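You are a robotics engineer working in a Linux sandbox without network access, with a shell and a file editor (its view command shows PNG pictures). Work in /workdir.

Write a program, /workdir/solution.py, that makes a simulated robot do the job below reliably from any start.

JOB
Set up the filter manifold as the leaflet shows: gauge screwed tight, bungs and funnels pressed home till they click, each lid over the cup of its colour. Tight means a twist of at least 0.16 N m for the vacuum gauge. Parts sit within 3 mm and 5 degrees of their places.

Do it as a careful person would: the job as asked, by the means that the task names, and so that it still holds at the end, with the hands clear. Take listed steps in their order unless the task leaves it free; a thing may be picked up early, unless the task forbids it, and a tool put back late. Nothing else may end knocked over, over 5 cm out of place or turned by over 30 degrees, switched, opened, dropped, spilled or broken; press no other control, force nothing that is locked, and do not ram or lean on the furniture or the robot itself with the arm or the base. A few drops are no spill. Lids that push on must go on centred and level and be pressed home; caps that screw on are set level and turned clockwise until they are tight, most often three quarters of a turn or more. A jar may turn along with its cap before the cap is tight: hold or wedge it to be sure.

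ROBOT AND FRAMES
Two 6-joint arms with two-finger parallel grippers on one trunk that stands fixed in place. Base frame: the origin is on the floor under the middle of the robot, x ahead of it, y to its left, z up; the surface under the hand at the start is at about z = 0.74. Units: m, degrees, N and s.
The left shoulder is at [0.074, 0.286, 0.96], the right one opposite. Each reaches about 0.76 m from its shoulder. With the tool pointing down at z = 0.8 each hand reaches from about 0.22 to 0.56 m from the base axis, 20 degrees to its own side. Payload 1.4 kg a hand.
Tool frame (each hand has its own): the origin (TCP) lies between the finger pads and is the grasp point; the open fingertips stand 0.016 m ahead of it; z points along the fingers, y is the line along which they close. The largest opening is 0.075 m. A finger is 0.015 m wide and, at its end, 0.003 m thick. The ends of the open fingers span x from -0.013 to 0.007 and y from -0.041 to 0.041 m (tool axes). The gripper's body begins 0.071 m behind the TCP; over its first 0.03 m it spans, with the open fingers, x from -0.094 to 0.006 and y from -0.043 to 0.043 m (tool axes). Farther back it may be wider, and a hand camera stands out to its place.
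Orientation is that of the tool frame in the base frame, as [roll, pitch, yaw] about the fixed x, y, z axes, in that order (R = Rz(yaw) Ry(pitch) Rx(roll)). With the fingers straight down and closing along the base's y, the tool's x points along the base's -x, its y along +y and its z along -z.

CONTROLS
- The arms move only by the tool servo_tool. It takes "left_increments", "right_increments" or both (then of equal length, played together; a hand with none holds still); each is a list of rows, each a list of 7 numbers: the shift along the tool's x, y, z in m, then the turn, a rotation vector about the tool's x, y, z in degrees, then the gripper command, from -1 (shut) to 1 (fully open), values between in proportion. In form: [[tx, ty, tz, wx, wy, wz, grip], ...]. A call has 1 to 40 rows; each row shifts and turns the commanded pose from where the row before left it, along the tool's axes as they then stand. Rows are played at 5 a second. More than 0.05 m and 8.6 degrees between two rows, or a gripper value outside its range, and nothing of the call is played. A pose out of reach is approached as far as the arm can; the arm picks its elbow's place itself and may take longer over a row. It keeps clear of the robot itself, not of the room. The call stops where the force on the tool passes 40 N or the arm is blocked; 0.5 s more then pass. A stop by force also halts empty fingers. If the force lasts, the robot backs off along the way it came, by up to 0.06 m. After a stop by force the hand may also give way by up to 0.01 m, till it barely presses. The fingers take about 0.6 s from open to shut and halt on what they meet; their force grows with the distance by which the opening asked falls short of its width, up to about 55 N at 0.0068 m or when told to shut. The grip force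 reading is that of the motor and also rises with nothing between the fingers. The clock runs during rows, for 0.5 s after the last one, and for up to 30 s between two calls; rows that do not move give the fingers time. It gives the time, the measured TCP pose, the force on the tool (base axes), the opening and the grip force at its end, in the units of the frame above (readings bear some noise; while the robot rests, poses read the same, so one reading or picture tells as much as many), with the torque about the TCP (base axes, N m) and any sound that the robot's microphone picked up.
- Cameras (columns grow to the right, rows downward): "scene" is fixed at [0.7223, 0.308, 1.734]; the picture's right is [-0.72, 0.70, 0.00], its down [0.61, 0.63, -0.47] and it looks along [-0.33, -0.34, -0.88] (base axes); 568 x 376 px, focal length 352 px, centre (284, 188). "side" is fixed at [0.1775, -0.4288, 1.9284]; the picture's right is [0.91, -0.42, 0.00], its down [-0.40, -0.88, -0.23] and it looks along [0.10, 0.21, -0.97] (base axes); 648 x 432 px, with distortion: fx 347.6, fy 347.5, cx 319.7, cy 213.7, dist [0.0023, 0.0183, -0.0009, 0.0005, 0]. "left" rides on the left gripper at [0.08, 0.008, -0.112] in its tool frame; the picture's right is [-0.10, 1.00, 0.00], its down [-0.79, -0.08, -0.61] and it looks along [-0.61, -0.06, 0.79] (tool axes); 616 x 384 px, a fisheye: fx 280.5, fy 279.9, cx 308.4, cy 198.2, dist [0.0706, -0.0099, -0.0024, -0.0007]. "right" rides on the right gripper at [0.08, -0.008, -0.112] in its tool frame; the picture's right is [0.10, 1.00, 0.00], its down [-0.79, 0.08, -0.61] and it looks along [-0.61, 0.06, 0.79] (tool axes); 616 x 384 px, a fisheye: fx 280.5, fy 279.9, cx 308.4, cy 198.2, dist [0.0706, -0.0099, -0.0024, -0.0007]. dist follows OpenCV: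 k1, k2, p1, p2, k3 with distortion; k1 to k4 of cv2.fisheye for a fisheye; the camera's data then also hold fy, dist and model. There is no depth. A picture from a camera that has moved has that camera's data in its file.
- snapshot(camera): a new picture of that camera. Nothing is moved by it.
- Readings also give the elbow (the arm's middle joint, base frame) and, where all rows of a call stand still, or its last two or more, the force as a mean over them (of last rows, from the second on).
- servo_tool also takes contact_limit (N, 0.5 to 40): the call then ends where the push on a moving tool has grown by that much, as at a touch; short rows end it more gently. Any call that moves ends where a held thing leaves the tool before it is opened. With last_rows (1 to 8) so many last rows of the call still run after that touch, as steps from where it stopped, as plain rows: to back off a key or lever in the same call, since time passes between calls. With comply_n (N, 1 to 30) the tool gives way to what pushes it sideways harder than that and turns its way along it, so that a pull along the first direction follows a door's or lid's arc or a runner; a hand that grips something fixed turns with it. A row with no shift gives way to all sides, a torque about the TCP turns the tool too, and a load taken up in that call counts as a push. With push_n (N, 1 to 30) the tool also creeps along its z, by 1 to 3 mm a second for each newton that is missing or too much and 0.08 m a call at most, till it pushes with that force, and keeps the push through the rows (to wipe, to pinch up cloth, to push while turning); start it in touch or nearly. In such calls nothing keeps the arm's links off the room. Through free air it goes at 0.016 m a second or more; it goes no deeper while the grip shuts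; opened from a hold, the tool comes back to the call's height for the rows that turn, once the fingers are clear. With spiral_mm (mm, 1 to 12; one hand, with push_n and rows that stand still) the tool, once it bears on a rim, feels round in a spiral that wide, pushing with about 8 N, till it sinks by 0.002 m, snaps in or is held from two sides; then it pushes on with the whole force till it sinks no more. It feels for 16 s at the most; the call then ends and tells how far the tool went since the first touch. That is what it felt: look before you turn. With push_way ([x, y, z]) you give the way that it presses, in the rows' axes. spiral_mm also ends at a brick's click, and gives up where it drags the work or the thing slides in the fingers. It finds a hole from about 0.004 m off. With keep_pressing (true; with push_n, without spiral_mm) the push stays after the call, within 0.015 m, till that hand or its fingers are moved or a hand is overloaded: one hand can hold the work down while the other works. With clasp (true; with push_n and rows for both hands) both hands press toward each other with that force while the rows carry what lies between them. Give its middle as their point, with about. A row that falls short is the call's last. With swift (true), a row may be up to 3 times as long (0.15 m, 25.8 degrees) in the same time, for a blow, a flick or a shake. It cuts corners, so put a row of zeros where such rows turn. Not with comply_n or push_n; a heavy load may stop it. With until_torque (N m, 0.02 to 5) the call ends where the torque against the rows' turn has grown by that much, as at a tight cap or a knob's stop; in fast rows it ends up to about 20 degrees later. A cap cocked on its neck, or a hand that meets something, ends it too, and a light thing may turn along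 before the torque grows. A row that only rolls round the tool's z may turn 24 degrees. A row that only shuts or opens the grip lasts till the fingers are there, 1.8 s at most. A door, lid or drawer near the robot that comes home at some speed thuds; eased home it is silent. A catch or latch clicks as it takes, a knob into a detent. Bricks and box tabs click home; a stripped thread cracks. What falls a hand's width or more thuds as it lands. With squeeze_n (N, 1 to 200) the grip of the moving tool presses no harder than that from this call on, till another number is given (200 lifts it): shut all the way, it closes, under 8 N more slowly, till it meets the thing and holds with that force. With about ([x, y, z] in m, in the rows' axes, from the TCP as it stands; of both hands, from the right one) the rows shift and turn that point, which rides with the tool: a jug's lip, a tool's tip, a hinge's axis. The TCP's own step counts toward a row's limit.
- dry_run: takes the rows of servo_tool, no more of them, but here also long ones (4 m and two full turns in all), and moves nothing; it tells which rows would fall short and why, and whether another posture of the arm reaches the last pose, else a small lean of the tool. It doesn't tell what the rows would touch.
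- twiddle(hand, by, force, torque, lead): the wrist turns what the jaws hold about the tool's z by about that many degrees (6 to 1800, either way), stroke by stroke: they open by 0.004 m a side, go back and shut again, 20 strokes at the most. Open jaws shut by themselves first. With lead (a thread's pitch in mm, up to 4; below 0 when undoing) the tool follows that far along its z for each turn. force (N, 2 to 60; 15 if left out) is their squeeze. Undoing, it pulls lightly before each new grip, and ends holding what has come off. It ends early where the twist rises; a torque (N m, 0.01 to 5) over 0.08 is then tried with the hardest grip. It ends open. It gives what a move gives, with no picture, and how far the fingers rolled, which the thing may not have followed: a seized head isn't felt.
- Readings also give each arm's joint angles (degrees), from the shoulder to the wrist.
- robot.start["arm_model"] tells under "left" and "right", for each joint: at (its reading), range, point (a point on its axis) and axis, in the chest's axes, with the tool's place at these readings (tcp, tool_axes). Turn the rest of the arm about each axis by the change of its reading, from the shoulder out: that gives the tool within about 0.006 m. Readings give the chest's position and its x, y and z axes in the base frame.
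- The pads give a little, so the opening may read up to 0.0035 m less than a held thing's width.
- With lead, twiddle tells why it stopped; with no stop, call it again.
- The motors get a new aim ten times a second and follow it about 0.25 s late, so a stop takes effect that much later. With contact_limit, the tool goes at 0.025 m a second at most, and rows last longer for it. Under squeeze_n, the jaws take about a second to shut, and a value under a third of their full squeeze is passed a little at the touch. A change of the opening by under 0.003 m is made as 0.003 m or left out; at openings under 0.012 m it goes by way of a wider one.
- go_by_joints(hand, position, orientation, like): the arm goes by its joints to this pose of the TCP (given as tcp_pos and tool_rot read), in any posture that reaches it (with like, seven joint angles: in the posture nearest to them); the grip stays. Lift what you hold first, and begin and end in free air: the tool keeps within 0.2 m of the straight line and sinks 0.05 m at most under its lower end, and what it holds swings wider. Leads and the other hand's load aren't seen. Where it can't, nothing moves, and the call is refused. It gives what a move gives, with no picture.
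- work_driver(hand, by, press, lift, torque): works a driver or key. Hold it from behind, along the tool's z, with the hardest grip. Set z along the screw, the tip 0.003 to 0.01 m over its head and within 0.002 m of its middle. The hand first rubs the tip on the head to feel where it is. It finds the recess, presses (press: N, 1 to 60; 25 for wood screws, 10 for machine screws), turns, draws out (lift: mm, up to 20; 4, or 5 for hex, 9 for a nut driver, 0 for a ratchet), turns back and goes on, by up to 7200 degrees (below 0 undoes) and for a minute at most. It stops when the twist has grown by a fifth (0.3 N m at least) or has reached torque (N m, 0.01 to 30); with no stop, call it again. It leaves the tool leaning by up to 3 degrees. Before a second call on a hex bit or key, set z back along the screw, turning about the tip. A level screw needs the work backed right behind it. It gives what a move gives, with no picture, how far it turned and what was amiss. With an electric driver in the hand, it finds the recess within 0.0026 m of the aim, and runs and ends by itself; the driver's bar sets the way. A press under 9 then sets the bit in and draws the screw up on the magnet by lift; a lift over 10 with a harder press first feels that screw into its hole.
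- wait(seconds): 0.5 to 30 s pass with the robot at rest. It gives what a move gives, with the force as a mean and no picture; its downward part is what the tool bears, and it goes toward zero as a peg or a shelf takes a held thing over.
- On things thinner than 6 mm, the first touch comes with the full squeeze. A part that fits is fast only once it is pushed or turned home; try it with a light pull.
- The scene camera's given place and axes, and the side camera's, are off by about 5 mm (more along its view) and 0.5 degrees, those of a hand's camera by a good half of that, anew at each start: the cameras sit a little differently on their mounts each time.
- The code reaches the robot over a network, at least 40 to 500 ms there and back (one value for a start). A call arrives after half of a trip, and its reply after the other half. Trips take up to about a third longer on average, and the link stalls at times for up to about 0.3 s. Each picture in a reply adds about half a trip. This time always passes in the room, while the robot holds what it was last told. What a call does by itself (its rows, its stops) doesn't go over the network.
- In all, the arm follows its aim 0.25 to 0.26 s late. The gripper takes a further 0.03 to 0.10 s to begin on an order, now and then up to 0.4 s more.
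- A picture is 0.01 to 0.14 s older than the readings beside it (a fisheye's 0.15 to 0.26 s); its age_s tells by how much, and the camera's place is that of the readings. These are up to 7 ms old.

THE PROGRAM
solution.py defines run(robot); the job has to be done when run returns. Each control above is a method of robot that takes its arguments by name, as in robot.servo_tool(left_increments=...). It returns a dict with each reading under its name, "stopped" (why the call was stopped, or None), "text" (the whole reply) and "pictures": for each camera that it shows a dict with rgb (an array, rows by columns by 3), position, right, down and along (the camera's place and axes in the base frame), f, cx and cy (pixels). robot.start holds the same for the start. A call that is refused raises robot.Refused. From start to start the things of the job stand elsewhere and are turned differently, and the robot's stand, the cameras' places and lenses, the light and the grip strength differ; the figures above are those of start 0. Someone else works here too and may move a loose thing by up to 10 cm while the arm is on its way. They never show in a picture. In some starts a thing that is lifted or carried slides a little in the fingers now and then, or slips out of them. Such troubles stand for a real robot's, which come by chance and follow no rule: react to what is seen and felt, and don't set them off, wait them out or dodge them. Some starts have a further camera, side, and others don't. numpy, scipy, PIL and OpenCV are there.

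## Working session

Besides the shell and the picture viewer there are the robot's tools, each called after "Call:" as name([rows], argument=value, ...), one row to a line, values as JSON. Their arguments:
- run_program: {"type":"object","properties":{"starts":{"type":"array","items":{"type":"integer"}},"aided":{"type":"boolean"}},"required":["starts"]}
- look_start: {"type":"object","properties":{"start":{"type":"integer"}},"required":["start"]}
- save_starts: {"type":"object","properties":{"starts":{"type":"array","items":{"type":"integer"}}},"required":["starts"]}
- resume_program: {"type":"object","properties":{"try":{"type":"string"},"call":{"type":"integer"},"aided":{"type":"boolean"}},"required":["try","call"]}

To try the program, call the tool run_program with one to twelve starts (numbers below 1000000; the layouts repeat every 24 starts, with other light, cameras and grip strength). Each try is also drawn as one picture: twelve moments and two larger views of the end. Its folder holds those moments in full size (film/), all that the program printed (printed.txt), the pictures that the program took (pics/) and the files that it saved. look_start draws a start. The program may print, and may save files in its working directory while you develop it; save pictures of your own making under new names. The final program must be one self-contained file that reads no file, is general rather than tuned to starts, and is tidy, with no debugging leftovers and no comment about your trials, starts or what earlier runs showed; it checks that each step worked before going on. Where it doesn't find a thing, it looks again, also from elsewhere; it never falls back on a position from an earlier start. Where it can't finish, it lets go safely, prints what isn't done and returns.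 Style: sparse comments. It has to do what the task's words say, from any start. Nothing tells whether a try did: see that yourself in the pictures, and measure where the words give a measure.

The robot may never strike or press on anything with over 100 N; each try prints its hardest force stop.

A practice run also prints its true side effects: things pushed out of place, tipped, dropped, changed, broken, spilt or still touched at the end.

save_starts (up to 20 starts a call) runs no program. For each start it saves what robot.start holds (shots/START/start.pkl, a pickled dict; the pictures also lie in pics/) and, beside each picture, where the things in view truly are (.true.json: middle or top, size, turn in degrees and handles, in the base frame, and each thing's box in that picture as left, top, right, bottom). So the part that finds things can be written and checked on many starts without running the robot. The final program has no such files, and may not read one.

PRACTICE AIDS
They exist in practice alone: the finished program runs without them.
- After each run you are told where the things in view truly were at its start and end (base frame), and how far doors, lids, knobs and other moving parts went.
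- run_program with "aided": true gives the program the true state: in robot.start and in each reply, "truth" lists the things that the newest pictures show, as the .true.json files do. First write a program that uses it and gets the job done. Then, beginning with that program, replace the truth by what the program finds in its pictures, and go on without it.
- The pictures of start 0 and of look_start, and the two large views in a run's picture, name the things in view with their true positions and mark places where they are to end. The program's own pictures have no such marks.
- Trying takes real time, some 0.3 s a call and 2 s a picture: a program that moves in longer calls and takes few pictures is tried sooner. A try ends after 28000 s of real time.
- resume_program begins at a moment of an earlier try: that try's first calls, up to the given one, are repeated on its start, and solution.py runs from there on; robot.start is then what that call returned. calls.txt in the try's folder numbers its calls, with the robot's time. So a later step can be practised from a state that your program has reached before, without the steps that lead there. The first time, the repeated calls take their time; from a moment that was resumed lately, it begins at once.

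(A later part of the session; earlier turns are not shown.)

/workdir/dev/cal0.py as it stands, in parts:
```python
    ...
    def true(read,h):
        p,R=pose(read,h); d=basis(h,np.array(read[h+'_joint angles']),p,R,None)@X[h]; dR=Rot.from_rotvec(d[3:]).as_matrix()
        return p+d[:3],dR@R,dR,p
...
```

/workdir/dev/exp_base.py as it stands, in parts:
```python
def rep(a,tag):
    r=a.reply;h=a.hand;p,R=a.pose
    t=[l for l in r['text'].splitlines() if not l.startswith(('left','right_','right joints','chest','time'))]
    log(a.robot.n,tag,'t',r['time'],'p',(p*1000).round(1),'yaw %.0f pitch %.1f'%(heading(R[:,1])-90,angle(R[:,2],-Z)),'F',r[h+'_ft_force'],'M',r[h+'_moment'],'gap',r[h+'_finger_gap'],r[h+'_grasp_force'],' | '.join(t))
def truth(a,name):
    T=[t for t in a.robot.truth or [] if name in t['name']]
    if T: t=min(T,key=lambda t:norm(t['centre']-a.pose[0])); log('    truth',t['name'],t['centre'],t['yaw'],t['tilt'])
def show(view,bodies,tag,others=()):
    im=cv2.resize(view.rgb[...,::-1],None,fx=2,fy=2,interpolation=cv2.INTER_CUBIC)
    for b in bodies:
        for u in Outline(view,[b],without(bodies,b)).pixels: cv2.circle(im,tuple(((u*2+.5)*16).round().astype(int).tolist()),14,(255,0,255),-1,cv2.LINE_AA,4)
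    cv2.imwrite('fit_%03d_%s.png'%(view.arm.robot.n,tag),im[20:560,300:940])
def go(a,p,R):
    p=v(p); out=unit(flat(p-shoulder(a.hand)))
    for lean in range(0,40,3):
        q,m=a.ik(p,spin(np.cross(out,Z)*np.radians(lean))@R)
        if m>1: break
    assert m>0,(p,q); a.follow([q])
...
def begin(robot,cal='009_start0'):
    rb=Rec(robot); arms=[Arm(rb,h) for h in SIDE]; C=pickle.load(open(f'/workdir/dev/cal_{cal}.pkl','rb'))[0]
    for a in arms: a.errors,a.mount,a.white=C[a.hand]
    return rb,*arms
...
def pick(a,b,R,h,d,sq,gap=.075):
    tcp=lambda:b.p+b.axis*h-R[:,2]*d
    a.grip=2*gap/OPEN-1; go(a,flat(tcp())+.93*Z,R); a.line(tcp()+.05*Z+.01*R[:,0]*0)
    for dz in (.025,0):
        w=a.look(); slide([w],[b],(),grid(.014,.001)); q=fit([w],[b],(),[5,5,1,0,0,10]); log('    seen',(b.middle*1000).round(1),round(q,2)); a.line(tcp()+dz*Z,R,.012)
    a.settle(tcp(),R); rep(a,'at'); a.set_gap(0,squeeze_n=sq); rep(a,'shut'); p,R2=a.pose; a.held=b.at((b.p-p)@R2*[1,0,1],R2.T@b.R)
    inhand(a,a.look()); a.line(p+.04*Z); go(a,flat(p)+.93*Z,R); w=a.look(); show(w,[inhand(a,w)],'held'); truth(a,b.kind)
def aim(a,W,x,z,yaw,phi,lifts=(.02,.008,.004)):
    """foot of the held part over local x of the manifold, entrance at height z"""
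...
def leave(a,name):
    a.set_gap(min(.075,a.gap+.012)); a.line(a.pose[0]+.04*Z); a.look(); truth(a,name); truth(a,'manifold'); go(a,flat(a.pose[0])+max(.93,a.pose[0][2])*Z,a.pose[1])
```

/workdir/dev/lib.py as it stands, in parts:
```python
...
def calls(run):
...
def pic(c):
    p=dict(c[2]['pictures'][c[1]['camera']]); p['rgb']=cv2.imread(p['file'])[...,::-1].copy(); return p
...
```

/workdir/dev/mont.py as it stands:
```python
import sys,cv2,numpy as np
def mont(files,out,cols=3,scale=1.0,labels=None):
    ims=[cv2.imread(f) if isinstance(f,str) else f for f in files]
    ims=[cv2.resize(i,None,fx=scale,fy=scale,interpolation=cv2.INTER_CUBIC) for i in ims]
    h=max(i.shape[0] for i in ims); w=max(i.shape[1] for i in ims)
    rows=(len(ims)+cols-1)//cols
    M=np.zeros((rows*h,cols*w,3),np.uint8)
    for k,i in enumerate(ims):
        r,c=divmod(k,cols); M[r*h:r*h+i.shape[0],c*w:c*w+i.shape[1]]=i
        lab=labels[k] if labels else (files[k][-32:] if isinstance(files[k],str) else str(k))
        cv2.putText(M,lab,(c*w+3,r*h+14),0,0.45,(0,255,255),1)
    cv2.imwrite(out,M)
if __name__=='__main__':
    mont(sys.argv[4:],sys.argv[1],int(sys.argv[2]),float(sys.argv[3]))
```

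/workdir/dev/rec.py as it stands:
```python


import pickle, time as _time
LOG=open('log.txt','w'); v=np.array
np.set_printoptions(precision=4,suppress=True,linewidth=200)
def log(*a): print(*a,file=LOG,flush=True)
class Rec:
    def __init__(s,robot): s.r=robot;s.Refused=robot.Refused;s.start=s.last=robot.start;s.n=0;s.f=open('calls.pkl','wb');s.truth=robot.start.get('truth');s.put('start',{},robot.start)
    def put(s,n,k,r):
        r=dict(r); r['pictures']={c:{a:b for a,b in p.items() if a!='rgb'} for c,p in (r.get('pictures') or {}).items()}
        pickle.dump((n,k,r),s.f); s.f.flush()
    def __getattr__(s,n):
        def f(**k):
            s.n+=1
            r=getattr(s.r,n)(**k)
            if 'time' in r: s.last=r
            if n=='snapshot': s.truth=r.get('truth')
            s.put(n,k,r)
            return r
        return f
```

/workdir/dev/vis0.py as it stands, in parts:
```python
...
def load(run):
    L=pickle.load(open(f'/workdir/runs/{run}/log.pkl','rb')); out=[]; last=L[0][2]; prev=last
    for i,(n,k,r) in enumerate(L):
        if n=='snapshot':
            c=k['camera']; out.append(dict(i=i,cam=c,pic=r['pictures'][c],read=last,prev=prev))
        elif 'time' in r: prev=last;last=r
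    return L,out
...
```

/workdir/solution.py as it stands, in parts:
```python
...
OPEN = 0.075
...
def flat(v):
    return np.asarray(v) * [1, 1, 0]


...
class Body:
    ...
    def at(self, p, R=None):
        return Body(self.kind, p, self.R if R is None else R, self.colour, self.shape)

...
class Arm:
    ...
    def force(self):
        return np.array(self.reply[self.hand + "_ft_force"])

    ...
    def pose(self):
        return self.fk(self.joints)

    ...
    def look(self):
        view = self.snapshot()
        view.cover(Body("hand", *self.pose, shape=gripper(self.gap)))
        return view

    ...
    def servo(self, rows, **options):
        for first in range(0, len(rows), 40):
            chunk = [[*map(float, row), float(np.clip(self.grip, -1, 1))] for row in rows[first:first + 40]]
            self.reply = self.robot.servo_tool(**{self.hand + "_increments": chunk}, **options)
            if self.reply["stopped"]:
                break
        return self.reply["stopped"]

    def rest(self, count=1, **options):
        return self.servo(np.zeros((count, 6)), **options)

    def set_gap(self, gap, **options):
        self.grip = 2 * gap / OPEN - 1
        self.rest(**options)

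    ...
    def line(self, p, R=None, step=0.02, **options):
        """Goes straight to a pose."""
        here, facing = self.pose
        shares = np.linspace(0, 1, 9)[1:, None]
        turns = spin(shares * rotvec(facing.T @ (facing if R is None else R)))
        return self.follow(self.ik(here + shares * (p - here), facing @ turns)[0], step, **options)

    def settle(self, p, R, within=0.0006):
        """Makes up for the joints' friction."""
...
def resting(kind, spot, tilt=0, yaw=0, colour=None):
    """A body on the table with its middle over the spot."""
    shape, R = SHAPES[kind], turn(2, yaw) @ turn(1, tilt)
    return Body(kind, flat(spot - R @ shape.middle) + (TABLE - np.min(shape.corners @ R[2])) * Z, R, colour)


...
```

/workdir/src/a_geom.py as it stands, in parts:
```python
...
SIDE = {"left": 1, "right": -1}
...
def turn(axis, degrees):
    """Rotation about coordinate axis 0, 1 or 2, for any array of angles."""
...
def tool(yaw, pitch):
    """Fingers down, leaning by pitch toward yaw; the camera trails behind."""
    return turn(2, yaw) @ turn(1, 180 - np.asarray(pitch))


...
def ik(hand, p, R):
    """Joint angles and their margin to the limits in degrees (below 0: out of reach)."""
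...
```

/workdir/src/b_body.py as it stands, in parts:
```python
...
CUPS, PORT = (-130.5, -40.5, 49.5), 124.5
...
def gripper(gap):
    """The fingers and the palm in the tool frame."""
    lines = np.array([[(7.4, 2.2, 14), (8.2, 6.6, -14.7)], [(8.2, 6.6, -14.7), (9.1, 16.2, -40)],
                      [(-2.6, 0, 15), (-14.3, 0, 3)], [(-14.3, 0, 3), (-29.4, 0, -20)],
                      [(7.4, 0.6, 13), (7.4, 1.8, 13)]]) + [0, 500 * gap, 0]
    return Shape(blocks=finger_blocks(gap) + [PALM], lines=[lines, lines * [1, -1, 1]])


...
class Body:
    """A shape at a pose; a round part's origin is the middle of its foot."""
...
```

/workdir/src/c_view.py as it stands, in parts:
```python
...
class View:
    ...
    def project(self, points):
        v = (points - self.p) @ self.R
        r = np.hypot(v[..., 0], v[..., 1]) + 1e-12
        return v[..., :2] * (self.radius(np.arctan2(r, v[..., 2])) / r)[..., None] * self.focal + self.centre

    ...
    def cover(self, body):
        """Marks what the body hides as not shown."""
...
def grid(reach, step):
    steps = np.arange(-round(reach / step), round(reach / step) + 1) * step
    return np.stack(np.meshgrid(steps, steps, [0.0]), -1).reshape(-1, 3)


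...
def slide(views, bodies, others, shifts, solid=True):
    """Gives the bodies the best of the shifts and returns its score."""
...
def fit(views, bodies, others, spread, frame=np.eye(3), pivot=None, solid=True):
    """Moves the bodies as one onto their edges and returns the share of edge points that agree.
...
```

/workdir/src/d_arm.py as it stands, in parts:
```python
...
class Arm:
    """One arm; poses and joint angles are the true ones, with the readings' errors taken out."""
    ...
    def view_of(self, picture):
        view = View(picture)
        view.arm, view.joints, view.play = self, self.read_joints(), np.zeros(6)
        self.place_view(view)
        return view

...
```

View /workdir/view/m1.png

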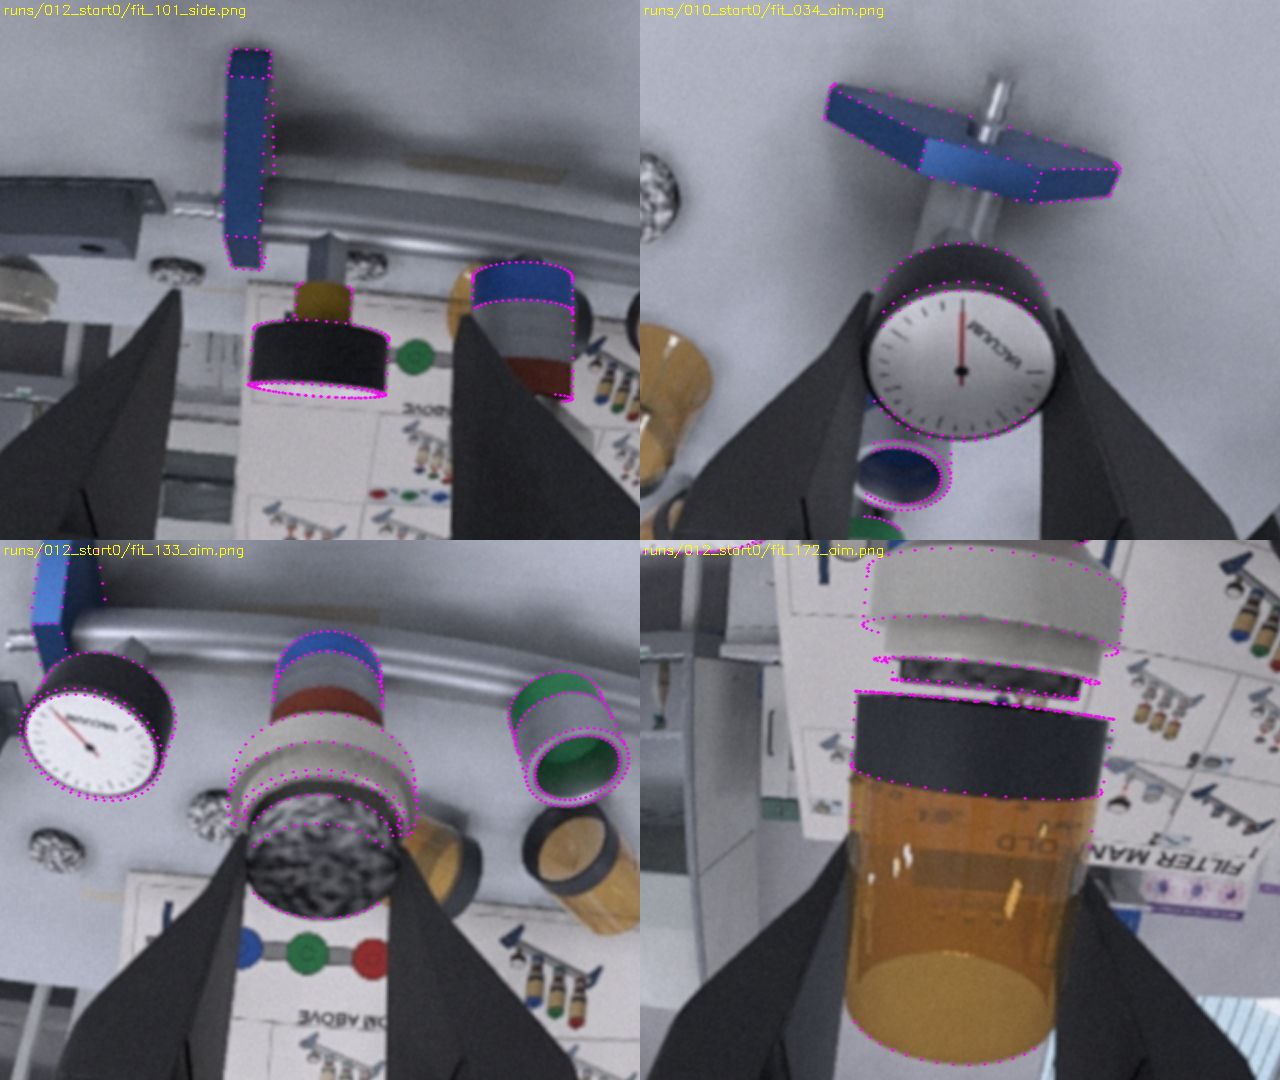

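```bash
cd /workdir && for r in 005_start48 006_start0 007_start0 008_start0; do echo == $r; cat runs/$r/log.txt runs/$r/printed.txt 2>/dev/null | cut -c1-230 | sed 's/ \+/ /g' | head -48; done
```

```text
== 005_start48
Traceback (most recent call last):
 File "solution.py", line 92, in run
 visit(l,[([.44,.16,.775],5,45),([.52,.015,.775],-32,45),([.485,.16,.80],0,0),([.52,.16,.80],0,10),([.66,.14,.785],-20,45),([.49,-.07,.80],-90,45),([.49,-.17,.86],-50,40)])
 ~~~~~^^^^^^^^^^^^^^^^^^^^^^^^^^^^^^^^^^^^^^^^^^^^^^^^^^^^^^^^^^^^^^^^^^^^^^^^^^^^^^^^^^^^^^^^^^^^^^^^^^^^^^^^^^^^^^^^^^^^^^^^^^^^^^^^^^^^^^^^^^^^^^^^^^^^^^^^^^^^^^^^^^^^^^
 File "solution.py", line 91, in visit
 a.jmove(v([p[0],p[1],.90]),tool(y,ph)); a.snap(); a.lmove(p); a.snap(); a.lmove([p[0],p[1],.9])
 ~~~~~~~^^^^^^^^^^^^^^^^^^^^^^^^^^^^^^^
 File "solution.py", line 66, in jmove
 assert m>0,(p,q1)
 ^^^
AssertionError: (array([ 0.49, -0.17, 0.9 ]), array([47.22624187, 72.93321594, 0. , 13.76078511, 53.33906874,
 88.21747145, -2.12550793]))
== 006_start0
skip [0.49, -0.17, 0.86]
skip [0.3, -0.73, 0.825]
skip [0.47, -0.5, 0.85]
== 007_start0
6 at t 9.9 p [ 336.2 -579.1 771.9] cmd-p [-1.2 -3.9 -1.9] rot [ 0.9 -0.5 0.3] F [1.5, 1.3, 2.3] M [0.08, -0.08, 0.04] gap 0.0702 0.5 
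 TEXT right joints allow a turn about the tool's z of: [120.0, -120.0]
8 shut t 13.2 p [ 333.3 -576.5 772.9] cmd-p [ 1.7 -6.5 -2.9] rot [1.5 0.3 0.1] F [2.0, -0.8, 4.0] M [-0.02, -0.09, 0.02] gap 0.0222 27.3 
 TEXT right joints allow a turn about the tool's z of: [120.0, -120.0]
10 lifted t 15.7 p [ 335.6 -582.5 917.6] cmd-p [-0.6 -0.5 2.4] rot [ 0.3 0.1 -0.1] F [0.6, 0.6, -2.8] M [0.0, 0.0, 0.04] gap 0.02 27.2 
 TEXT right joints allow a turn about the tool's z of: [120.0, -120.0]
0 (array([-13.5917, 55.352 , 55.1919, 69.4561, 90. , -13.5917]), array(18.5439)) 12.283458057410812
30 (array([-11.1897, 52.1342, 61.1532, 66.7126, 90. , -41.1897]), array(21.2874)) 15.291369931680961
60 (array([ -9.6055, 47.0727, 70.3325, 62.5948, 90. , -69.6055]), array(25.4052)) 19.617109534959866
90 (array([ -9.324 , 41.6721, 79.8385, 58.4894, 90. , -99.324 ]), array(18.676)) 18.676020912880816
-40 (array([-17.1257, 54.5703, 56.6488, 68.7809, 90. , 22.8743]), array(19.2191)) 13.035826498541155
-70 (array([-19.3106, 50.5465, 64.0592, 65.3943, 90. , 50.6894]), array(22.6057)) 16.69707911210736
-100 (array([-20.5021, 45.2163, 73.6351, 61.1485, 90. , 79.4979]), array(26.8515)) 21.096273897682437
13 over t 18.6 p [ 489.3 -417.2 856.5] cmd-p [ 0.7 2.6 -1.5] rot [ 0.1 -0.3 0.2] F [-7.1, 1.7, -1.1] M [0.0, 0.04, 0.05] gap 0.02 27.2 
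 TEXT right joints allow a turn about the tool's z of: [120.0, -120.0]
 14 truth vacuum manifold [0.49, -0.291, 0.78] -90.0 0
15 near t 19.6 p [ 490. -416. 846.1] cmd-p [-0. 1.4 -3.1] rot [ 0.1 -0.5 0.2] F [-0.7, -0.5, -0.2] M [0.0, 0.03, 0.03] gap 0.02 27.1 
 TEXT right joints allow a turn about the tool's z of: [120.0, -120.0]
17 spiral t 41.7 p [ 499.9 -418.8 810.2] cmd-p [-9.9 4.2 32.8] rot [ 0.3 -1.9 -0.3] F [-0.6, 0.8, 5.6] M [0.07, 0.03, -0.05] gap 0.0198 25.9 
 TEXT right joints allow a turn about the tool's z of: [120.0, -120.0] | the right tool went since the first touch: [0.0001, 0.0001, -0.0002]
 18 truth vacuum manifold [0.49, -0.291, 0.78] -90.0 0
19 twiddle t 59.1 p [ 499.6 -415.4 801.5] cmd-p [-9.6 0.8 41.5] rot [ -0.2 0.5 -41.5] F [0.7, 0.4, 0.8] M [0.04, 0.05, -0.07] gap 0.0139 16.6 the grip shut on nothing
 TEXT fingers rolled: 9.0 | strokes: 1 | stopped: the grip shut on nothing
 20 truth vacuum manifold [0.49, -0.291, 0.78] -90.0 0
21 twiddle t 72.6 p [ 498.1 -420.4 801.6] cmd-p [-8.1 5.8 41.4] rot [ -1.4 -0.6 -71.6] F [1.5, -0.8, -0.1] M [-0.08, 0.0, 0.02] gap 0.0235 0.1 the twist at the wrist rose to the torque asked for
 TEXT fingers rolled: 30.0 | strokes: 2 | stopped: the twist at the wrist rose to the torque asked for
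 22 truth vacuum manifold [0.49, -0.291, 0.78] -90.0 0
23 twiddle t 74.8 p [ 499.1 -424.2 800.9] cmd-p [-9.1 9.6 42.1] rot [ -2.3 -1.3 -71.6] F [1.2, -1.1, -0.8] M [0.03, 0.0, -0.01] gap 0.0 36.8 the grip shut on nothing
 TEXT fingers rolled: 0.0 | strokes: 0 | stopped: the grip shut on nothing
 24 truth vacuum manifold [0.49, -0.291, 0.78] -90.0 0
 27 truth vacuum manifold [0.49, -0.291, 0.78] -90.0 0
== 008_start0
6 at t 9.9 p [ 348.3 -579.2 771. ] cmd-p [ 0.7 0.2 -1. ] rot [0. 0.1 0.2] F [-1.8, 2.3, 0.7] M [0.06, 0.04, 0.02] gap 0.07 0.1 
 TEXT right joints allow a turn about the tool's z of: [120.0, -120.0]
8 shut t 12.0 p [ 348.8 -579. 770.6] cmd-p [ 0.2 -0. -0.6] rot [ 0.1 -0.1 -0. ] F [0.3, 0.6, 1.3] M [0.03, 0.02, -0.05] gap 0.0471 26.6 
 TEXT right joints allow a turn about the tool's z of: [120.0, -120.0]
10 lifted t 14.4 p [ 349.8 -578.8 917.1] cmd-p [-0.8 -0.2 2.9] rot [ 0.2 0. -0.1] F [0.3, 0.3, -2.7] M [-0.02, -0.02, -0.03] gap 0.0471 26.2 
 TEXT right joints allow a turn about the tool's z of: [120.0, -120.0]
13 over t 17.6 p [ 489.2 -416.2 856.8] cmd-p [ 0.8 1.6 -1.8] rot [ 0.2 -0. -0.1] F [-6.6, 2.0, -0.2] M [0.02, 0.08, 0.04] gap 0.0471 26.1 
 TEXT right joints allow a turn about the tool's z of: [120.0, -120.0]
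 14 truth vacuum manifold [0.49, -0.291, 0.78] -90.0 0
15 near t 18.6 p [ 490.2 -415.6 845.4] cmd-p [-0.2 1. -2.4] rot [ 0.1 -0.3 -0.1] F [-0.2, 0.8, 1.4] M [0.01, 0.0, 0.03] gap 0.0471 26.5 
 TEXT right joints allow a turn about the tool's z of: [120.0, -120.0]
17 spiral t 36.7 p [ 489.1 -417.7 837.8] cmd-p [0.9 3.1 5.2] rot [ 1.1 0.4 -0.1] F [4.2, -1.2, 7.8] M [0.03, -0.09, 0.05] gap 0.0471 25.9 
 TEXT right joints allow a turn about the tool's z of: [120.0, -120.0] | the right tool went since the first touch: [0.0003, -0.0001, 0.0]
 18 truth vacuum manifold [0.49, -0.291, 0.78] -90.0 0
19 twiddle t 63.6 p [ 496.6 -411.4 836.7] cmd-p [-6.6 -3.2 6.3] rot [ 0.1 0.7 -120.6] F [-0.8, 0.4, 1.6] M [0.0, 0.03, 0.01] gap 0.0 9.4 the grip shut on nothing
 TEXT heard: thud, thud | fingers rolled: 100.0 | strokes: 2 | stopped: the grip shut on nothing
 20 truth vacuum manifold [0.49, -0.291, 0.78] -90.0 0
21 twiddle t 66.0 p [ 496.6 -411.4 836.7] cmd-p [-6.6 -3.2 6.3] rot [ 0.1 0.7 -120.6] F [-1.9, 0.5, 1.1] M [0.02, 0.04, 0.03] gap 0.0 9.9 the jaws are shut, and hold nothing
 TEXT fingers rolled: 0.0 | strokes: 0 | stopped: the jaws are shut, and hold nothing
 22 truth vacuum manifold [0.49, -0.291, 0.78] -90.0 0
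23 twiddle t 68.3 p [ 496.6 -411.4 836.7] cmd-p [-6.6 -3.2 6.3] rot [ 0.1 0.7 -120.6] F [-1.7, 0.2, -0.2] M [0.0, 0.04, 0.01] gap 0.0 9.4 the jaws are shut, and hold nothing
 TEXT fingers rolled: 0.0 | strokes: 0 | stopped: the jaws are shut, and hold nothing
 24 truth vacuum manifold [0.49, -0.291, 0.78] -90.0 0
 27 truth vacuum manifold [0.49, -0.291, 0.78] -90.0 0
```

```bash
cd /workdir && python - <<'E'
import sys,glob,cv2
sys.path.insert(0,'dev')
from mont import mont
f=sorted(glob.glob('runs/012_start0/pics/*right.png'))
print(f[:14])
mont([cv2.imread(x)[60:280,200:420] for x in f[2:10]],'view/m1.png',4,1.3)
E
```

```text
['runs/012_start0/pics/189_right.png', 'runs/012_start0/pics/202_right.png', 'runs/012_start0/pics/213_right.png', 'runs/012_start0/pics/225_right.png', 'runs/012_start0/pics/237_right.png', 'runs/012_start0/pics/249_right.png', 'runs/012_start0/pics/258_right.png', 'runs/012_start0/pics/269_right.png', 'runs/012_start0/pics/281_right.png', 'runs/012_start0/pics/292_right.png', 'runs/012_start0/pics/296_right.png', 'runs/012_start0/pics/300_right.png', 'runs/012_start0/pics/302_right.png', 'runs/012_start0/pics/310_right.png']
```

View /workdir/view/m1.png

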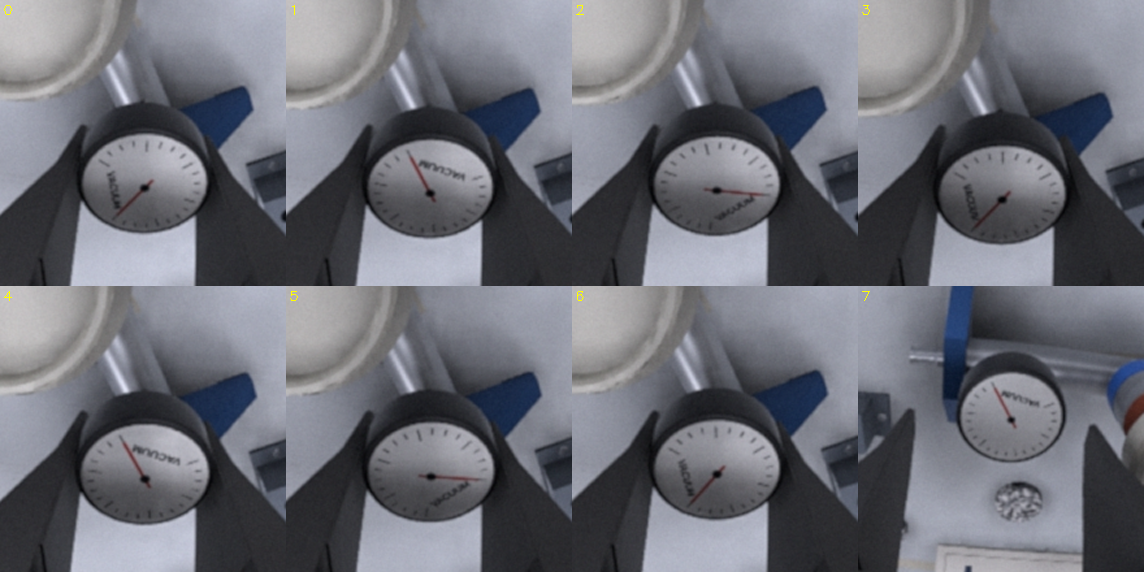

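```bash
cd /workdir && export OMP_NUM_THREADS=1 OPENBLAS_NUM_THREADS=1 && cat >> dev/lib.py <<'E'
def views_of(run,cal='009_start0'):
    C=calls(run); snaps=[c for c in C if c[0]=='snapshot']; it=iter(snaps)
    rb=type('R',(),dict(start=C[0][2],snapshot=lambda s,camera:{'pictures':{camera:pic(next(it))}}))()
    arms={h:Arm(rb,h) for h in SIDE}; K=pickle.load(open(f'/workdir/dev/cal_{cal}.pkl','rb'))[0]; V={}; last=C[0][2]
    for a in arms.values(): a.errors,a.mount,a.white=K[a.hand]
    for n,c in enumerate(C):
        if c[0]=='snapshot':
            a=arms[c[1]['camera']]; a.reply=last; w=V[n]=a.view_of(pic(c)); w.cover(Body("hand",*a.pose,shape=gripper(a.gap))); w.tcp=a.pose
        elif 'time' in c[2]: last=c[2]
    return V
E
cat > dev/t14.py <<'E'
exec(open('/workdir/dev/lib.py').read())
ims=[]
for run,n in (('010_start0',66),('012_start0',101)):
    for i,c in enumerate(calls(run)):
        if 'heard' in c[2].get('text',''): print(run,i,[l for l in c[2]['text'].splitlines() if 'heard' in l])
    w=views_of(run)[n]; M=Body('manifold',[.4885,-.2925,.7405],turn(2,-90)); slide([w],[M],[],grid(.008,.001)); fit([w],[M],[],[3,3,1.5,.15,.15,1])
    g=Body('gauge',M.p+M.R@[.1245,0,.058],M.R); slide([w],[g],[M],np.arange(-.008,.008,.0005)[:,None]*Z); print(fit([w],[g],[M],[1,1,3,1,1,0]),(g.p-M.p)@M.R,g.axis)
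    u=w.project(g.p).astype(int); ims.append(cv2.resize(w.rgb[u[1]-50:u[1]+70,u[0]-60:u[0]+60,::-1],None,fx=5,fy=5,interpolation=cv2.INTER_CUBIC)[::-1,::-1].copy())
mont(ims,'/workdir/view/m1.png',2)
print(calls('010_start0')[56][2]['text'])
E
python dev/t14.py
```

```text
010_start0 157 ['heard: snap']
0.8082191780821918 [0.1247 0.0013 0.0619] [-0.0052 -0.0033  1.    ]
0.7943262411347518 [0.1246 0.0012 0.0583] [ 0.0032 -0.0037  1.    ]
time: 110.0
left_tcp_pos: [0.2482, 0.5273, 0.9994]
left_tool_rot: [179.4, 1.3, -128.8]
left_ft_force: [-1.1, 1.6, -0.5]
left_moment: [-0.01, 0.01, 0.0]
left_finger_gap: 0.075
left_grasp_force: 0.1
left_joint angles: [-50.2, 13.8, 0.0, 84.5, 80.5, 90.6, 1.0]
left_elbow: [0.113, 0.364, 1.2159]
right_tcp_pos: [0.4927, -0.4162, 0.829]
right_tool_rot: [-178.9, -1.3, 45.4]
right_ft_force: [1.2, -1.0, 1.6]
right_moment: [0.0, 0.07, 0.05]
right_finger_gap: 0.0471
right_grasp_force: 16.0
right_joint angles: [-20.8, 41.4, 0.0, 83.2, 55.9, 88.4, 113.8]
right_elbow: [0.242, -0.369, 1.158]
chest position: [-0.0001, 0.0002, 0.96]
chest axes: [[1.0, 0.0, 0.0], [0.0, 1.0, 0.0], [0.0, 0.0, 1.0]]
fingers rolled: 3.0
strokes: 3
stopped: the arm has no room for the strokes
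```

View /workdir/view/m1.png

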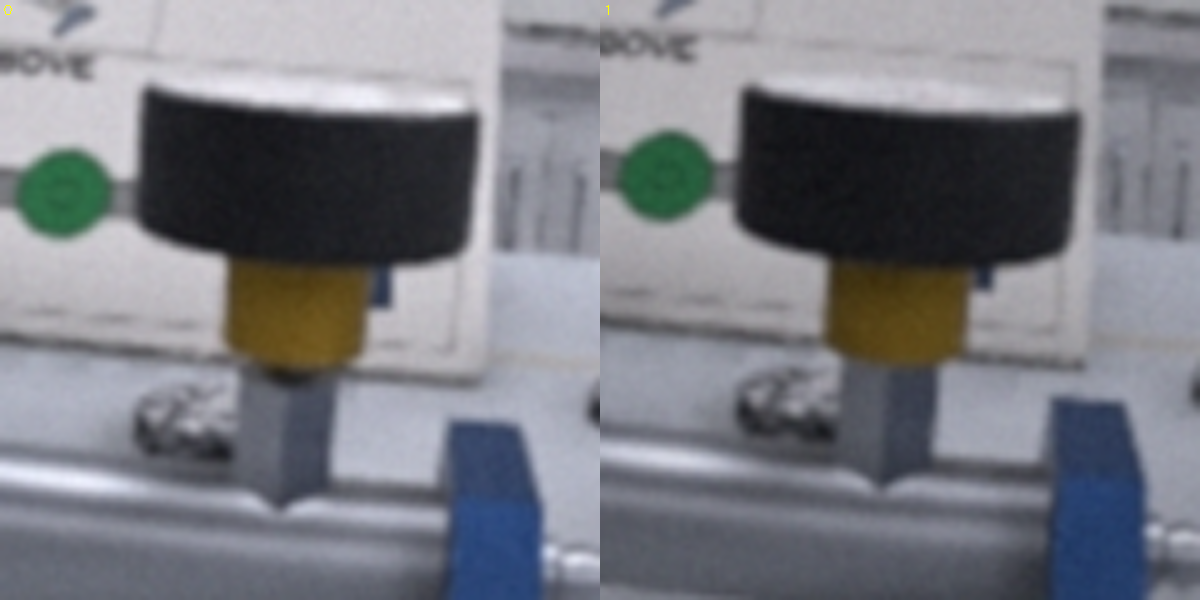

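```bash
cd /workdir && export OMP_NUM_THREADS=1 OPENBLAS_NUM_THREADS=1 && cat >> dev/lib.py <<'E'
import json
def things(s):
    T={}
    for f in glob.glob(f'/workdir/shots/{s}/pics/*.true.json'):
        for t in json.load(open(f))['things']: T[(t['name'],tuple(t.get('centre',t.get('top'))))]=t
    return [T[k] for k in sorted(T)]
E
cat > dev/t14.py <<'E'
exec(open('/workdir/dev/lib.py').read())
for s in range(24):
    m=[t for t in things(s) if 'manifold' in t['name']][0]; R=turn(2,m['yaw']); c=np.array(m['centre'])*[1,1,0]+.74*Z
    ys=np.arange(-180,180,5); out=[]
    port=c+R@[.1245,0,.09]
    out.append([int(5*(ik(h,port,tool(ys,0*ys))[1]>3).sum()) for h in SIDE])
    for x in CUPS:
        p=c+R@[x/1e3,0,.185]; best=[]
        for h in SIDE:
            ok=[pt for pt in range(0,90,3) if (ik(h,p,tool(ys,0*ys+pt))[1]>3).any()]
            best.append(ok[0] if ok else -1)
        out.append(best)
    print(s,m['centre'][:2],m['yaw'],'port yaw range',out[0],'least pitch at funnel top',out[1:])
E
python dev/t14.py; sed -n '92,96p' runs/012_start0/calls.txt; sed -n '254,258p' runs/012_start0/calls.txt; tail -2 runs/012_start0/calls.txt
```

```text
0 [0.49, -0.291] -90.0 port yaw range [0, 245] least pitch at funnel top [[42, 0], [60, 0], [87, 0]]
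1 [0.49, -0.191] -90.0 port yaw range [0, 240] least pitch at funnel top [[27, 0], [42, 0], [57, 0]]
2 [0.395, -0.132] -88.0 port yaw range [0, 240] least pitch at funnel top [[0, 0], [18, 0], [33, 0]]
3 [0.494, -0.078] -83.0 port yaw range [0, 240] least pitch at funnel top [[0, 24], [24, 15], [39, 0]]
4 [0.423, -0.244] -90.0 port yaw range [0, 245] least pitch at funnel top [[24, 0], [42, 0], [60, 0]]
5 [0.362, -0.206] 121.0 port yaw range [240, 245] least pitch at funnel top [[66, 0], [42, 0], [24, 0]]
6 [0.49, -0.141] -90.0 port yaw range [0, 240] least pitch at funnel top [[21, 18], [33, 0], [48, 0]]
7 [0.49, -0.191] -90.0 port yaw range [0, 240] least pitch at funnel top [[27, 0], [42, 0], [57, 0]]
8 [0.426, -0.149] -87.0 port yaw range [0, 245] least pitch at funnel top [[0, 0], [24, 0], [39, 0]]
9 [0.474, -0.176] 113.0 port yaw range [75, 240] least pitch at funnel top [[78, 0], [51, 0], [33, 0]]
10 [0.433, -0.127] -92.0 port yaw range [0, 240] least pitch at funnel top [[0, 0], [24, 0], [36, 0]]
11 [0.456, -0.331] -87.0 port yaw range [0, 240] least pitch at funnel top [[45, 0], [63, 0], [-1, 0]]
12 [0.54, -0.141] -90.0 port yaw range [0, 205] least pitch at funnel top [[30, 27], [42, 18], [57, 0]]
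13 [0.438, -0.282] -87.0 port yaw range [0, 245] least pitch at funnel top [[33, 0], [48, 0], [72, 0]]
14 [0.441, -0.326] -7.0 port yaw range [0, 100] least pitch at funnel top [[51, 0], [63, 0], [84, 0]]
15 [0.502, -0.333] -90.0 port yaw range [0, 240] least pitch at funnel top [[51, 0], [72, 0], [-1, 0]]
16 [0.459, -0.245] -90.0 port yaw range [0, 245] least pitch at funnel top [[30, 0], [45, 0], [63, 0]]
17 [0.469, -0.118] -90.0 port yaw range [0, 240] least pitch at funnel top [[15, 18], [27, 0], [42, 0]]
18 [0.496, -0.193] -91.0 port yaw range [0, 240] least pitch at funnel top [[30, 15], [42, 0], [57, 0]]
19 [0.449, -0.242] -35.0 port yaw range [0, 150] least pitch at funnel top [[24, 0], [42, 0], [63, 0]]
20 [0.44, -0.241] -90.0 port yaw range [0, 245] least pitch at funnel top [[27, 0], [42, 0], [60, 0]]
21 [0.479, -0.242] -91.0 port yaw range [0, 240] least pitch at funnel top [[33, 0], [48, 0], [66, 0]]
22 [0.49, -0.291] -90.0 port yaw range [0, 245] least pitch at funnel top [[42, 0], [60, 0], [87, 0]]
23 [0.434, -0.208] 0.0 port yaw range [0, 95] least pitch at funnel top [[27, 0], [39, 0], [51, 0]]
92 179.4 s servo_tool
93 180.5 s servo_tool
94 181.5 s servo_tool
95 182.6 s servo_tool
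96 183.6 s servo_tool
254 386.6 s servo_tool
255 387.6 s servo_tool
256 388.9 s servo_tool
257 389.9 s servo_tool
258 391.4 s servo_tool
355 501.7 s servo_tool
356 501.9 s snapshot
```

```bash
cd /workdir && cat > dev/e3.py <<'E'
def run(robot):
    rb,l,r=begin(robot); M=Body('manifold',[.4895,-.2925,.7405],turn(2,-90)); at=lambda x,z:M.p+M.R@[x/1e3,0,z]
    F=Body('funnel',at(49.5,.117),M.R); W=[M,Body('bung',at(49.5,.064),M.R),Body('support',at(49.5,.068),M.R),F]
    go(r,[.47,-.34,1.0],tool(0,40)); go(r,[.489,-.342,.96],tool(-100,5)); w=r.look(); slide([w],W,[],grid(.008,.001)); log(fit([w],W,[],[3,3,1.5,.15,.15,1]),M.p); show(w,W,'top')
    R=tool(-100,0); p=at(49.5,.178); r.line(p,R,.012); r.settle(p,R); r.set_gap(0,squeeze_n=40); rep(r,'shut')
    for f in (5,10,15,20,25,30):
        r.rest(6,push_n=f); rep(r,'push%d'%f); t=r.reply['text']; r.look(); truth(r,'filter funnel')
        if 'heard' in t: break
    r.set_gap(.075); r.line(r.pose[0]+.04*Z,tool(-100,5)); r.look(); truth(r,'filter funnel'); truth(r,'support'); truth(r,'disc')
    go(r,[.4,-.3,1.0],tool(-30,10))
    pick(r,resting('lid',v([.268,-.094,0]),colour='red'),tool(30,20),.022,.009,15,.05)
    go(r,[.35,-.2,1.0],tool(0,20))
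    aim(r,W,49.5,.192,-60,20); z,R=r.pose
    for k in range(1,14):
        r.line(z-k*.002*Z,R); rep(r,'down')
        if r.force[2]>3.5: break
    r.look(); truth(r,'lid'); leave(r,'lid')
    go(r,[.42,-.45,1.0],tool(-40,20))
    r.grip=2*.058/OPEN-1; p=at(124.5,.086); go(r,flat(p)+.9*Z-.02*Y,tool(-60,0)); r.line(p+.03*Z,tool(-60,0)); g=Body('gauge',at(124.5,.0583),M.R)
    w=r.look(); log(fit([w],[g],W,[3,3,1,0,0,0]),g.p); p=g.p+.028*Z; r.line(p,tool(-60,0),.01); r.settle(p,tool(-60,0))
    for s in range(8):
        r.set_gap(0,squeeze_n=30); rep(r,'shut')
        for k in range(6):
            st=r.servo([[0,0,0,0,0,5]]*2+[[0]*6]); rep(r,'turn')
            if r.reply['right_moment'][2]>.2: r.look(); truth(r,'manifold')
            if 'heard' in r.reply['text']: return
        r.set_gap(.056); r.line(p,tool(-60,0)); r.settle(p,tool(-60,0))
E
cat src/*.py dev/rec.py dev/exp_base.py dev/e3.py > solution.py
```

```text
(no output)
```

Call:
resume_program(try="012_start0", call=356, aided=true)

```text
start 0: the program ran to its end; ended at 634 s after 120 calls; force stops 0; side effects: fm funnel0 is still touched; fm gauge is still touched; picture: runs/013_start0/film.png
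truly, at the start (base frame, m): vacuum manifold middle [0.49, -0.291, 0.78], turned -90.0 degrees; filter support middle [0.44, -0.663, 0.768], turned 84.0 degrees; porous disc middle [0.669, -0.508, 0.745], turned -21.0 degrees; red funnel lid middle [0.27, -0.094, 0.754], turned 87.0 degrees; filter support middle [0.3, -0.707, 0.768], turned 155.0 degrees; porous disc middle [0.622, -0.39, 0.745], turned -45.0 degrees; green funnel lid middle [0.487, 0.159, 0.754], turned -76.0 degrees; filter support middle [0.596, -0.589, 0.768], turned 72.0 degrees; porous disc middle [0.399, -0.651, 0.745], turned 163.0 degrees; blue funnel lid middle [0.334, 0.107, 0.754], turned 166.0 degrees; rubber bung middle [0.564, -0.012, 0.754], turned -9.0 degrees; filter funnel middle [0.617, -0.285, 0.768], turned 69.0 degrees; rubber bung middle [0.286, 0.2, 0.754], turned -140.0 degrees; filter funnel middle [0.73, 0.115, 0.768], turned -15.0 degrees; rubber bung middle [0.368, -0.242, 0.754], turned -176.0 degrees; filter funnel middle [0.607, -0.169, 0.768], turned -127.0 degrees
truly, at the end (base frame, m): vacuum manifold middle [0.491, -0.291, 0.78], turned -90.0 degrees; filter support middle [0.458, -0.694, 0.759], turned 62.0 degrees; porous disc middle [0.669, -0.508, 0.745], turned -21.0 degrees; red funnel lid middle [0.27, -0.094, 0.754], turned 87.0 degrees; filter support middle [0.492, -0.34, 0.837], turned 167.0 degrees; porous disc middle [0.622, -0.39, 0.745], turned -45.0 degrees; green funnel lid middle [0.487, 0.159, 0.754], turned -76.0 degrees; filter support middle [0.596, -0.589, 0.768], turned 72.0 degrees; porous disc middle [0.495, -0.341, 0.868], turned -134.0 degrees; blue funnel lid middle [0.334, 0.107, 0.754], turned 166.0 degrees; rubber bung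 middle [0.564, -0.012, 0.754], turned -9.0 degrees; filter funnel middle [0.514, -0.342, 0.898], turned -179.0 degrees; rubber bung middle [0.286, 0.2, 0.754], turned -140.0 degrees; filter funnel middle [0.73, 0.115, 0.768], turned -15.0 degrees; filter funnel middle [0.607, -0.169, 0.768], turned -127.0 degrees; vacuum gauge middle [0.491, -0.415, 0.817], turned 98.0 degrees
```

```bash
cd /workdir && cat runs/013_start0/log.txt | cut -c1-200 | sed 's/ \+/ /g'; ls runs/013_start0
```

```text
0.555984555984556 [ 0.4906 -0.2932 0.7416]
11 shut t 515.7 p [ 489.7 -342.1 918.9] yaw -100 pitch 0.5 F [-3.1, 0.9, 0.4] M [0.0, 0.02, 0.0] gap 0.055 36.6 
12 push5 t 517.5 p [ 489.5 -341.4 917.5] yaw -100 pitch 0.7 F [2.7, -1.5, 9.4] M [-0.17, 0.05, 0.01] gap 0.055 36.0 
 truth filter funnel [0.491, -0.34, 0.895] -163.0 0
14 push10 t 519.6 p [ 489.5 -340.9 917.2] yaw -100 pitch 0.8 F [0.9, -2.2, 9.1] M [-0.21, 0.09, 0.03] gap 0.055 36.5 
 truth filter funnel [0.491, -0.34, 0.895] -163.0 1
16 push15 t 521.7 p [ 489.2 -340.6 915.7] yaw -100 pitch 1.0 F [1.3, -2.8, 17.1] M [-0.22, 0.12, 0.02] gap 0.055 35.9 
 truth filter funnel [0.49, -0.34, 0.894] -163.0 1
18 push20 t 523.8 p [ 489.2 -340. 914.5] yaw -100 pitch 1.2 F [1.8, -2.9, 20.9] M [-0.24, 0.22, 0.02] gap 0.055 36.5 heard: snap
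 truth filter funnel [0.49, -0.34, 0.894] -163.0 1
 truth filter funnel [0.491, -0.34, 0.894] -163.0 0
 truth filter support [0.491, -0.34, 0.836] -179.0 0
 truth porous disc [0.491, -0.34, 0.864] -122.0 0
 seen [268. -94.1 753.1] 0.7
 seen [269.8 -95. 752.9] 0.72
33 at t 540.4 p [264.8 -97.4 789.8] yaw 30 pitch 20.0 F [-1.1, 0.7, 1.9] M [-0.03, 0.05, 0.01] gap 0.0497 0.1 right hand out of reach, approached as far as the arm can: row 1 (row 1: the arm would mee
34 shut t 544.0 p [265.5 -97.4 789.7] yaw 30 pitch 20.1 F [0.1, 0.4, -0.2] M [0.01, 0.01, 0.0] gap 0.0 15.0 
 inhand [12.7 0.9 49. ] phi 20.2 side -0.8 q 0.73
 inhand [13. 0.9 49. ] phi 20.4 side -0.8 q 0.00
 truth red funnel lid [0.27, -0.094, 0.754] 87.0 0
 inhand [12.6 0.7 49.2] phi 19.8 side -0.7 q 0.11
 off [ 2.5 -0.7 22.1] M [ 489.2 -293.4 740.6] 0.59
 inhand [12.5 0.7 49.8] phi 19.8 side -0.7 q 0.15
 off [-1. -1.5 8.7] M [ 490. -292.4 739.6] 0.57
 inhand [12.4 1.2 48.8] phi 19.6 side -1.1 q 0.14
 off [ 0.3 -0. 5.7] M [ 489.9 -292.3 738.2] 0.63
56 aimed t 566.3 p [ 487.6 -337. 985.7] yaw -60 pitch 19.8 F [6.8, 0.2, 1.4] M [0.02, 0.0, -0.03] gap 0.0 14.1 
57 down t 567.4 p [ 487.4 -337.1 983.4] yaw -60 pitch 19.7 F [-1.2, -0.1, -0.6] M [0.0, 0.03, -0.03] gap 0.0 14.6 
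58 down t 568.4 p [ 487.6 -336.7 982.5] yaw -60 pitch 19.7 F [3.0, -0.2, 0.8] M [-0.03, 0.03, -0.01] gap 0.0 14.7 
59 down t 569.5 p [ 487.5 -337.5 978.8] yaw -60 pitch 19.9 F [4.9, -0.7, 0.3] M [0.0, 0.01, 0.01] gap 0.0 14.9 
60 down t 570.5 p [ 488.8 -337.1 979.4] yaw -60 pitch 20.0 F [0.5, -0.3, 0.2] M [-0.02, -0.01, -0.08] gap 0.0 14.7 
61 down t 571.6 p [ 487.2 -337.5 975.8] yaw -60 pitch 19.7 F [1.9, -0.2, 0.1] M [0.01, -0.02, -0.03] gap 0.0 14.9 
62 down t 572.6 p [ 487.1 -336.5 973.8] yaw -60 pitch 19.7 F [2.8, -0.1, 1.5] M [0.0, 0.0, -0.02] gap 0.0 14.6 
63 down t 573.7 p [ 486.9 -335.8 969.2] yaw -60 pitch 19.8 F [4.4, -0.4, 1.6] M [0.03, 0.05, 0.03] gap 0.0 14.7 
64 down t 574.7 p [ 487.9 -337.7 970.1] yaw -60 pitch 19.9 F [1.5, 0.2, 0.1] M [-0.01, 0.0, -0.01] gap 0.0 14.7 
65 down t 575.8 p [ 487.6 -337.1 967.8] yaw -60 pitch 19.9 F [4.8, 0.7, 1.1] M [0.04, 0.05, 0.03] gap 0.0 15.2 
66 down t 576.8 p [ 487.6 -337.3 966.1] yaw -60 pitch 19.7 F [2.9, 0.0, 1.3] M [0.0, 0.01, 0.03] gap 0.0 14.8 
67 down t 577.9 p [ 488. -336.6 963.6] yaw -60 pitch 20.0 F [7.2, -0.8, 1.0] M [-0.03, 0.02, 0.03] gap 0.0 14.8 
68 down t 578.9 p [ 488.4 -336.9 963.9] yaw -60 pitch 20.0 F [0.1, -0.2, 1.3] M [0.02, 0.02, 0.0] gap 0.0 14.6 
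69 down t 580.0 p [ 487.3 -337.2 958.8] yaw -60 pitch 19.6 F [2.2, -0.1, 0.9] M [-0.01, 0.05, 0.04] gap 0.0 14.6 
 truth red funnel lid [0.27, -0.094, 0.754] 87.0 0
 truth red funnel lid [0.27, -0.094, 0.754] 87.0 0
 truth vacuum manifold [0.491, -0.291, 0.78] -90.0 0
0.7698412698412699 [ 0.4901 -0.4166 0.796 ]
84 shut t 596.0 p [ 490.5 -416.9 825.3] yaw -60 pitch 0.4 F [-7.8, 1.8, 0.0] M [0.02, -0.27, -0.04] gap 0.0466 26.9 
85 turn t 597.2 p [ 490.1 -417.9 825.5] yaw -69 pitch 0.2 F [-5.1, 1.3, 0.0] M [0.0, -0.11, 0.05] gap 0.0466 26.1 
86 turn t 598.5 p [ 490. -417.4 825.9] yaw -77 pitch 0.1 F [-3.1, -1.9, -1.0] M [0.48, -0.28, 0.31] gap 0.0464 26.9 
 truth vacuum manifold [0.491, -0.291, 0.78] -90.0 0
88 turn t 600.0 p [ 489.7 -416.7 826. ] yaw -85 pitch 1.0 F [2.5, -7.6, 2.2] M [0.8, -0.66, 0.61] gap 0.0466 26.7 
 truth vacuum manifold [0.491, -0.291, 0.78] -90.0 0
90 turn t 601.5 p [ 489. -416.6 826.4] yaw -95 pitch 1.1 F [-7.0, -3.5, 0.3] M [1.03, -0.7, 0.67] gap 0.0466 26.6 
 truth vacuum manifold [0.491, -0.291, 0.78] -90.0 0
92 turn t 602.9 p [ 489.6 -416.8 826.1] yaw -109 pitch 0.2 F [3.5, -2.6, 3.7] M [0.02, 0.14, 0.08] gap 0.0464 26.4 
93 turn t 604.2 p [ 489.5 -416.4 825.9] yaw -120 pitch 0.2 F [0.8, -2.8, 3.7] M [0.06, 0.2, 0.04] gap 0.0464 26.8 
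98 shut t 611.1 p [ 490.5 -416.9 825.9] yaw -60 pitch 0.1 F [-5.5, 1.5, -0.4] M [0.08, 0.0, -0.02] gap 0.0469 27.6 
99 turn t 612.4 p [ 490.1 -417.5 825.3] yaw -69 pitch 0.5 F [-8.3, 1.2, -0.4] M [0.11, -0.68, 0.02] gap 0.0469 27.7 
100 turn t 613.6 p [ 490.1 -417.4 825.7] yaw -78 pitch 0.2 F [5.0, -3.4, 1.5] M [0.22, -0.02, 0.3] gap 0.0469 27.4 
 truth vacuum manifold [0.491, -0.291, 0.78] -90.0 0
102 turn t 615.1 p [ 489.6 -416.9 825.9] yaw -85 pitch 0.9 F [1.6, -6.5, 1.8] M [0.79, -0.7, 0.7] gap 0.0469 27.5 
 truth vacuum manifold [0.491, -0.291, 0.78] -90.0 0
104 turn t 616.5 p [ 490. -416.4 826.8] yaw -95 pitch 1.5 F [-0.3, -6.2, 2.9] M [0.66, -0.97, 0.61] gap 0.0469 27.5 
 truth vacuum manifold [0.492, -0.291, 0.781] -90.0 1
106 turn t 618.0 p [ 489.9 -416.5 826. ] yaw -109 pitch 0.3 F [1.2, -2.5, 3.6] M [0.02, -0.01, 0.06] gap 0.0469 27.5 
107 turn t 619.2 p [ 489.6 -416.3 826.2] yaw -119 pitch 0.4 F [3.6, -3.8, 2.2] M [0.09, -0.04, 0.03] gap 0.0469 27.3 
114 shut t 628.2 p [ 489.9 -415.6 824.1] yaw -60 pitch 0.2 F [5.2, -2.9, -0.3] M [0.08, 0.14, 0.02] gap 0.0471 27.7 
115 turn t 629.4 p [ 489.9 -416.2 824. ] yaw -69 pitch 0.2 F [4.7, -2.5, 0.1] M [0.04, -0.19, 0.04] gap 0.0471 26.6 
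116 turn t 630.7 p [ 489.8 -416. 823.9] yaw -77 pitch 0.2 F [3.8, -4.1, 1.4] M [0.37, 0.2, 0.35] gap 0.0471 27.3 
 truth vacuum manifold [0.491, -0.291, 0.78] -90.0 0
118 turn t 632.1 p [ 489.4 -415.7 824.1] yaw -84 pitch 0.9 F [3.2, -4.5, 0.8] M [0.5, -0.66, 0.87] gap 0.0471 27.4 
 truth vacuum manifold [0.491, -0.291, 0.78] -90.0 0
120 turn t 633.6 p [ 490.1 -414.3 825. ] yaw -98 pitch 0.5 F [-7.9, 2.1, -1.1] M [0.07, -0.62, 0.12] gap 0.0471 27.4 heard: pop
calls.pkl
calls.txt
film
film.png
fit_005_top.png
fit_038_held.png
fit_056_aim.png
log.txt
pics
printed.txt
solution.py
```

```bash
cd /workdir && grep -o "right hand out of reach.*" runs/013_start0/log.txt; cat > dev/e3.py <<'E'
def run(robot):
    rb,l,r=begin(robot); p=v([.4885,-.4172,.824])
    for s in range(10):
        r.line(p,tool(0,0)); r.settle(p,tool(0,0))
        r.set_gap(0,squeeze_n=30); rep(r,'shut')
        for k in range(3):
            st=r.servo([[0,0,0,0,0,8]]*5,until_torque=.3); rep(r,'turn')
            if st: break
        r.look(); truth(r,'gauge')
        if st: break
        r.set_gap(.056)
    for k in range(25):
        r.servo([[0,0,0,0,0,3]]+[[0]*6]); rep(r,'more')
        if k%4==3: r.look(); truth(r,'manifold'); truth(r,'gauge')
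        if 'heard' in r.reply['text']: break
E
cat src/*.py dev/rec.py dev/exp_base.py dev/e3.py > solution.py
```

```text
right hand out of reach, approached as far as the arm can: row 1 (row 1: the arm would meet the robot's body; short by 0.006 m and 0.0 degrees)
```

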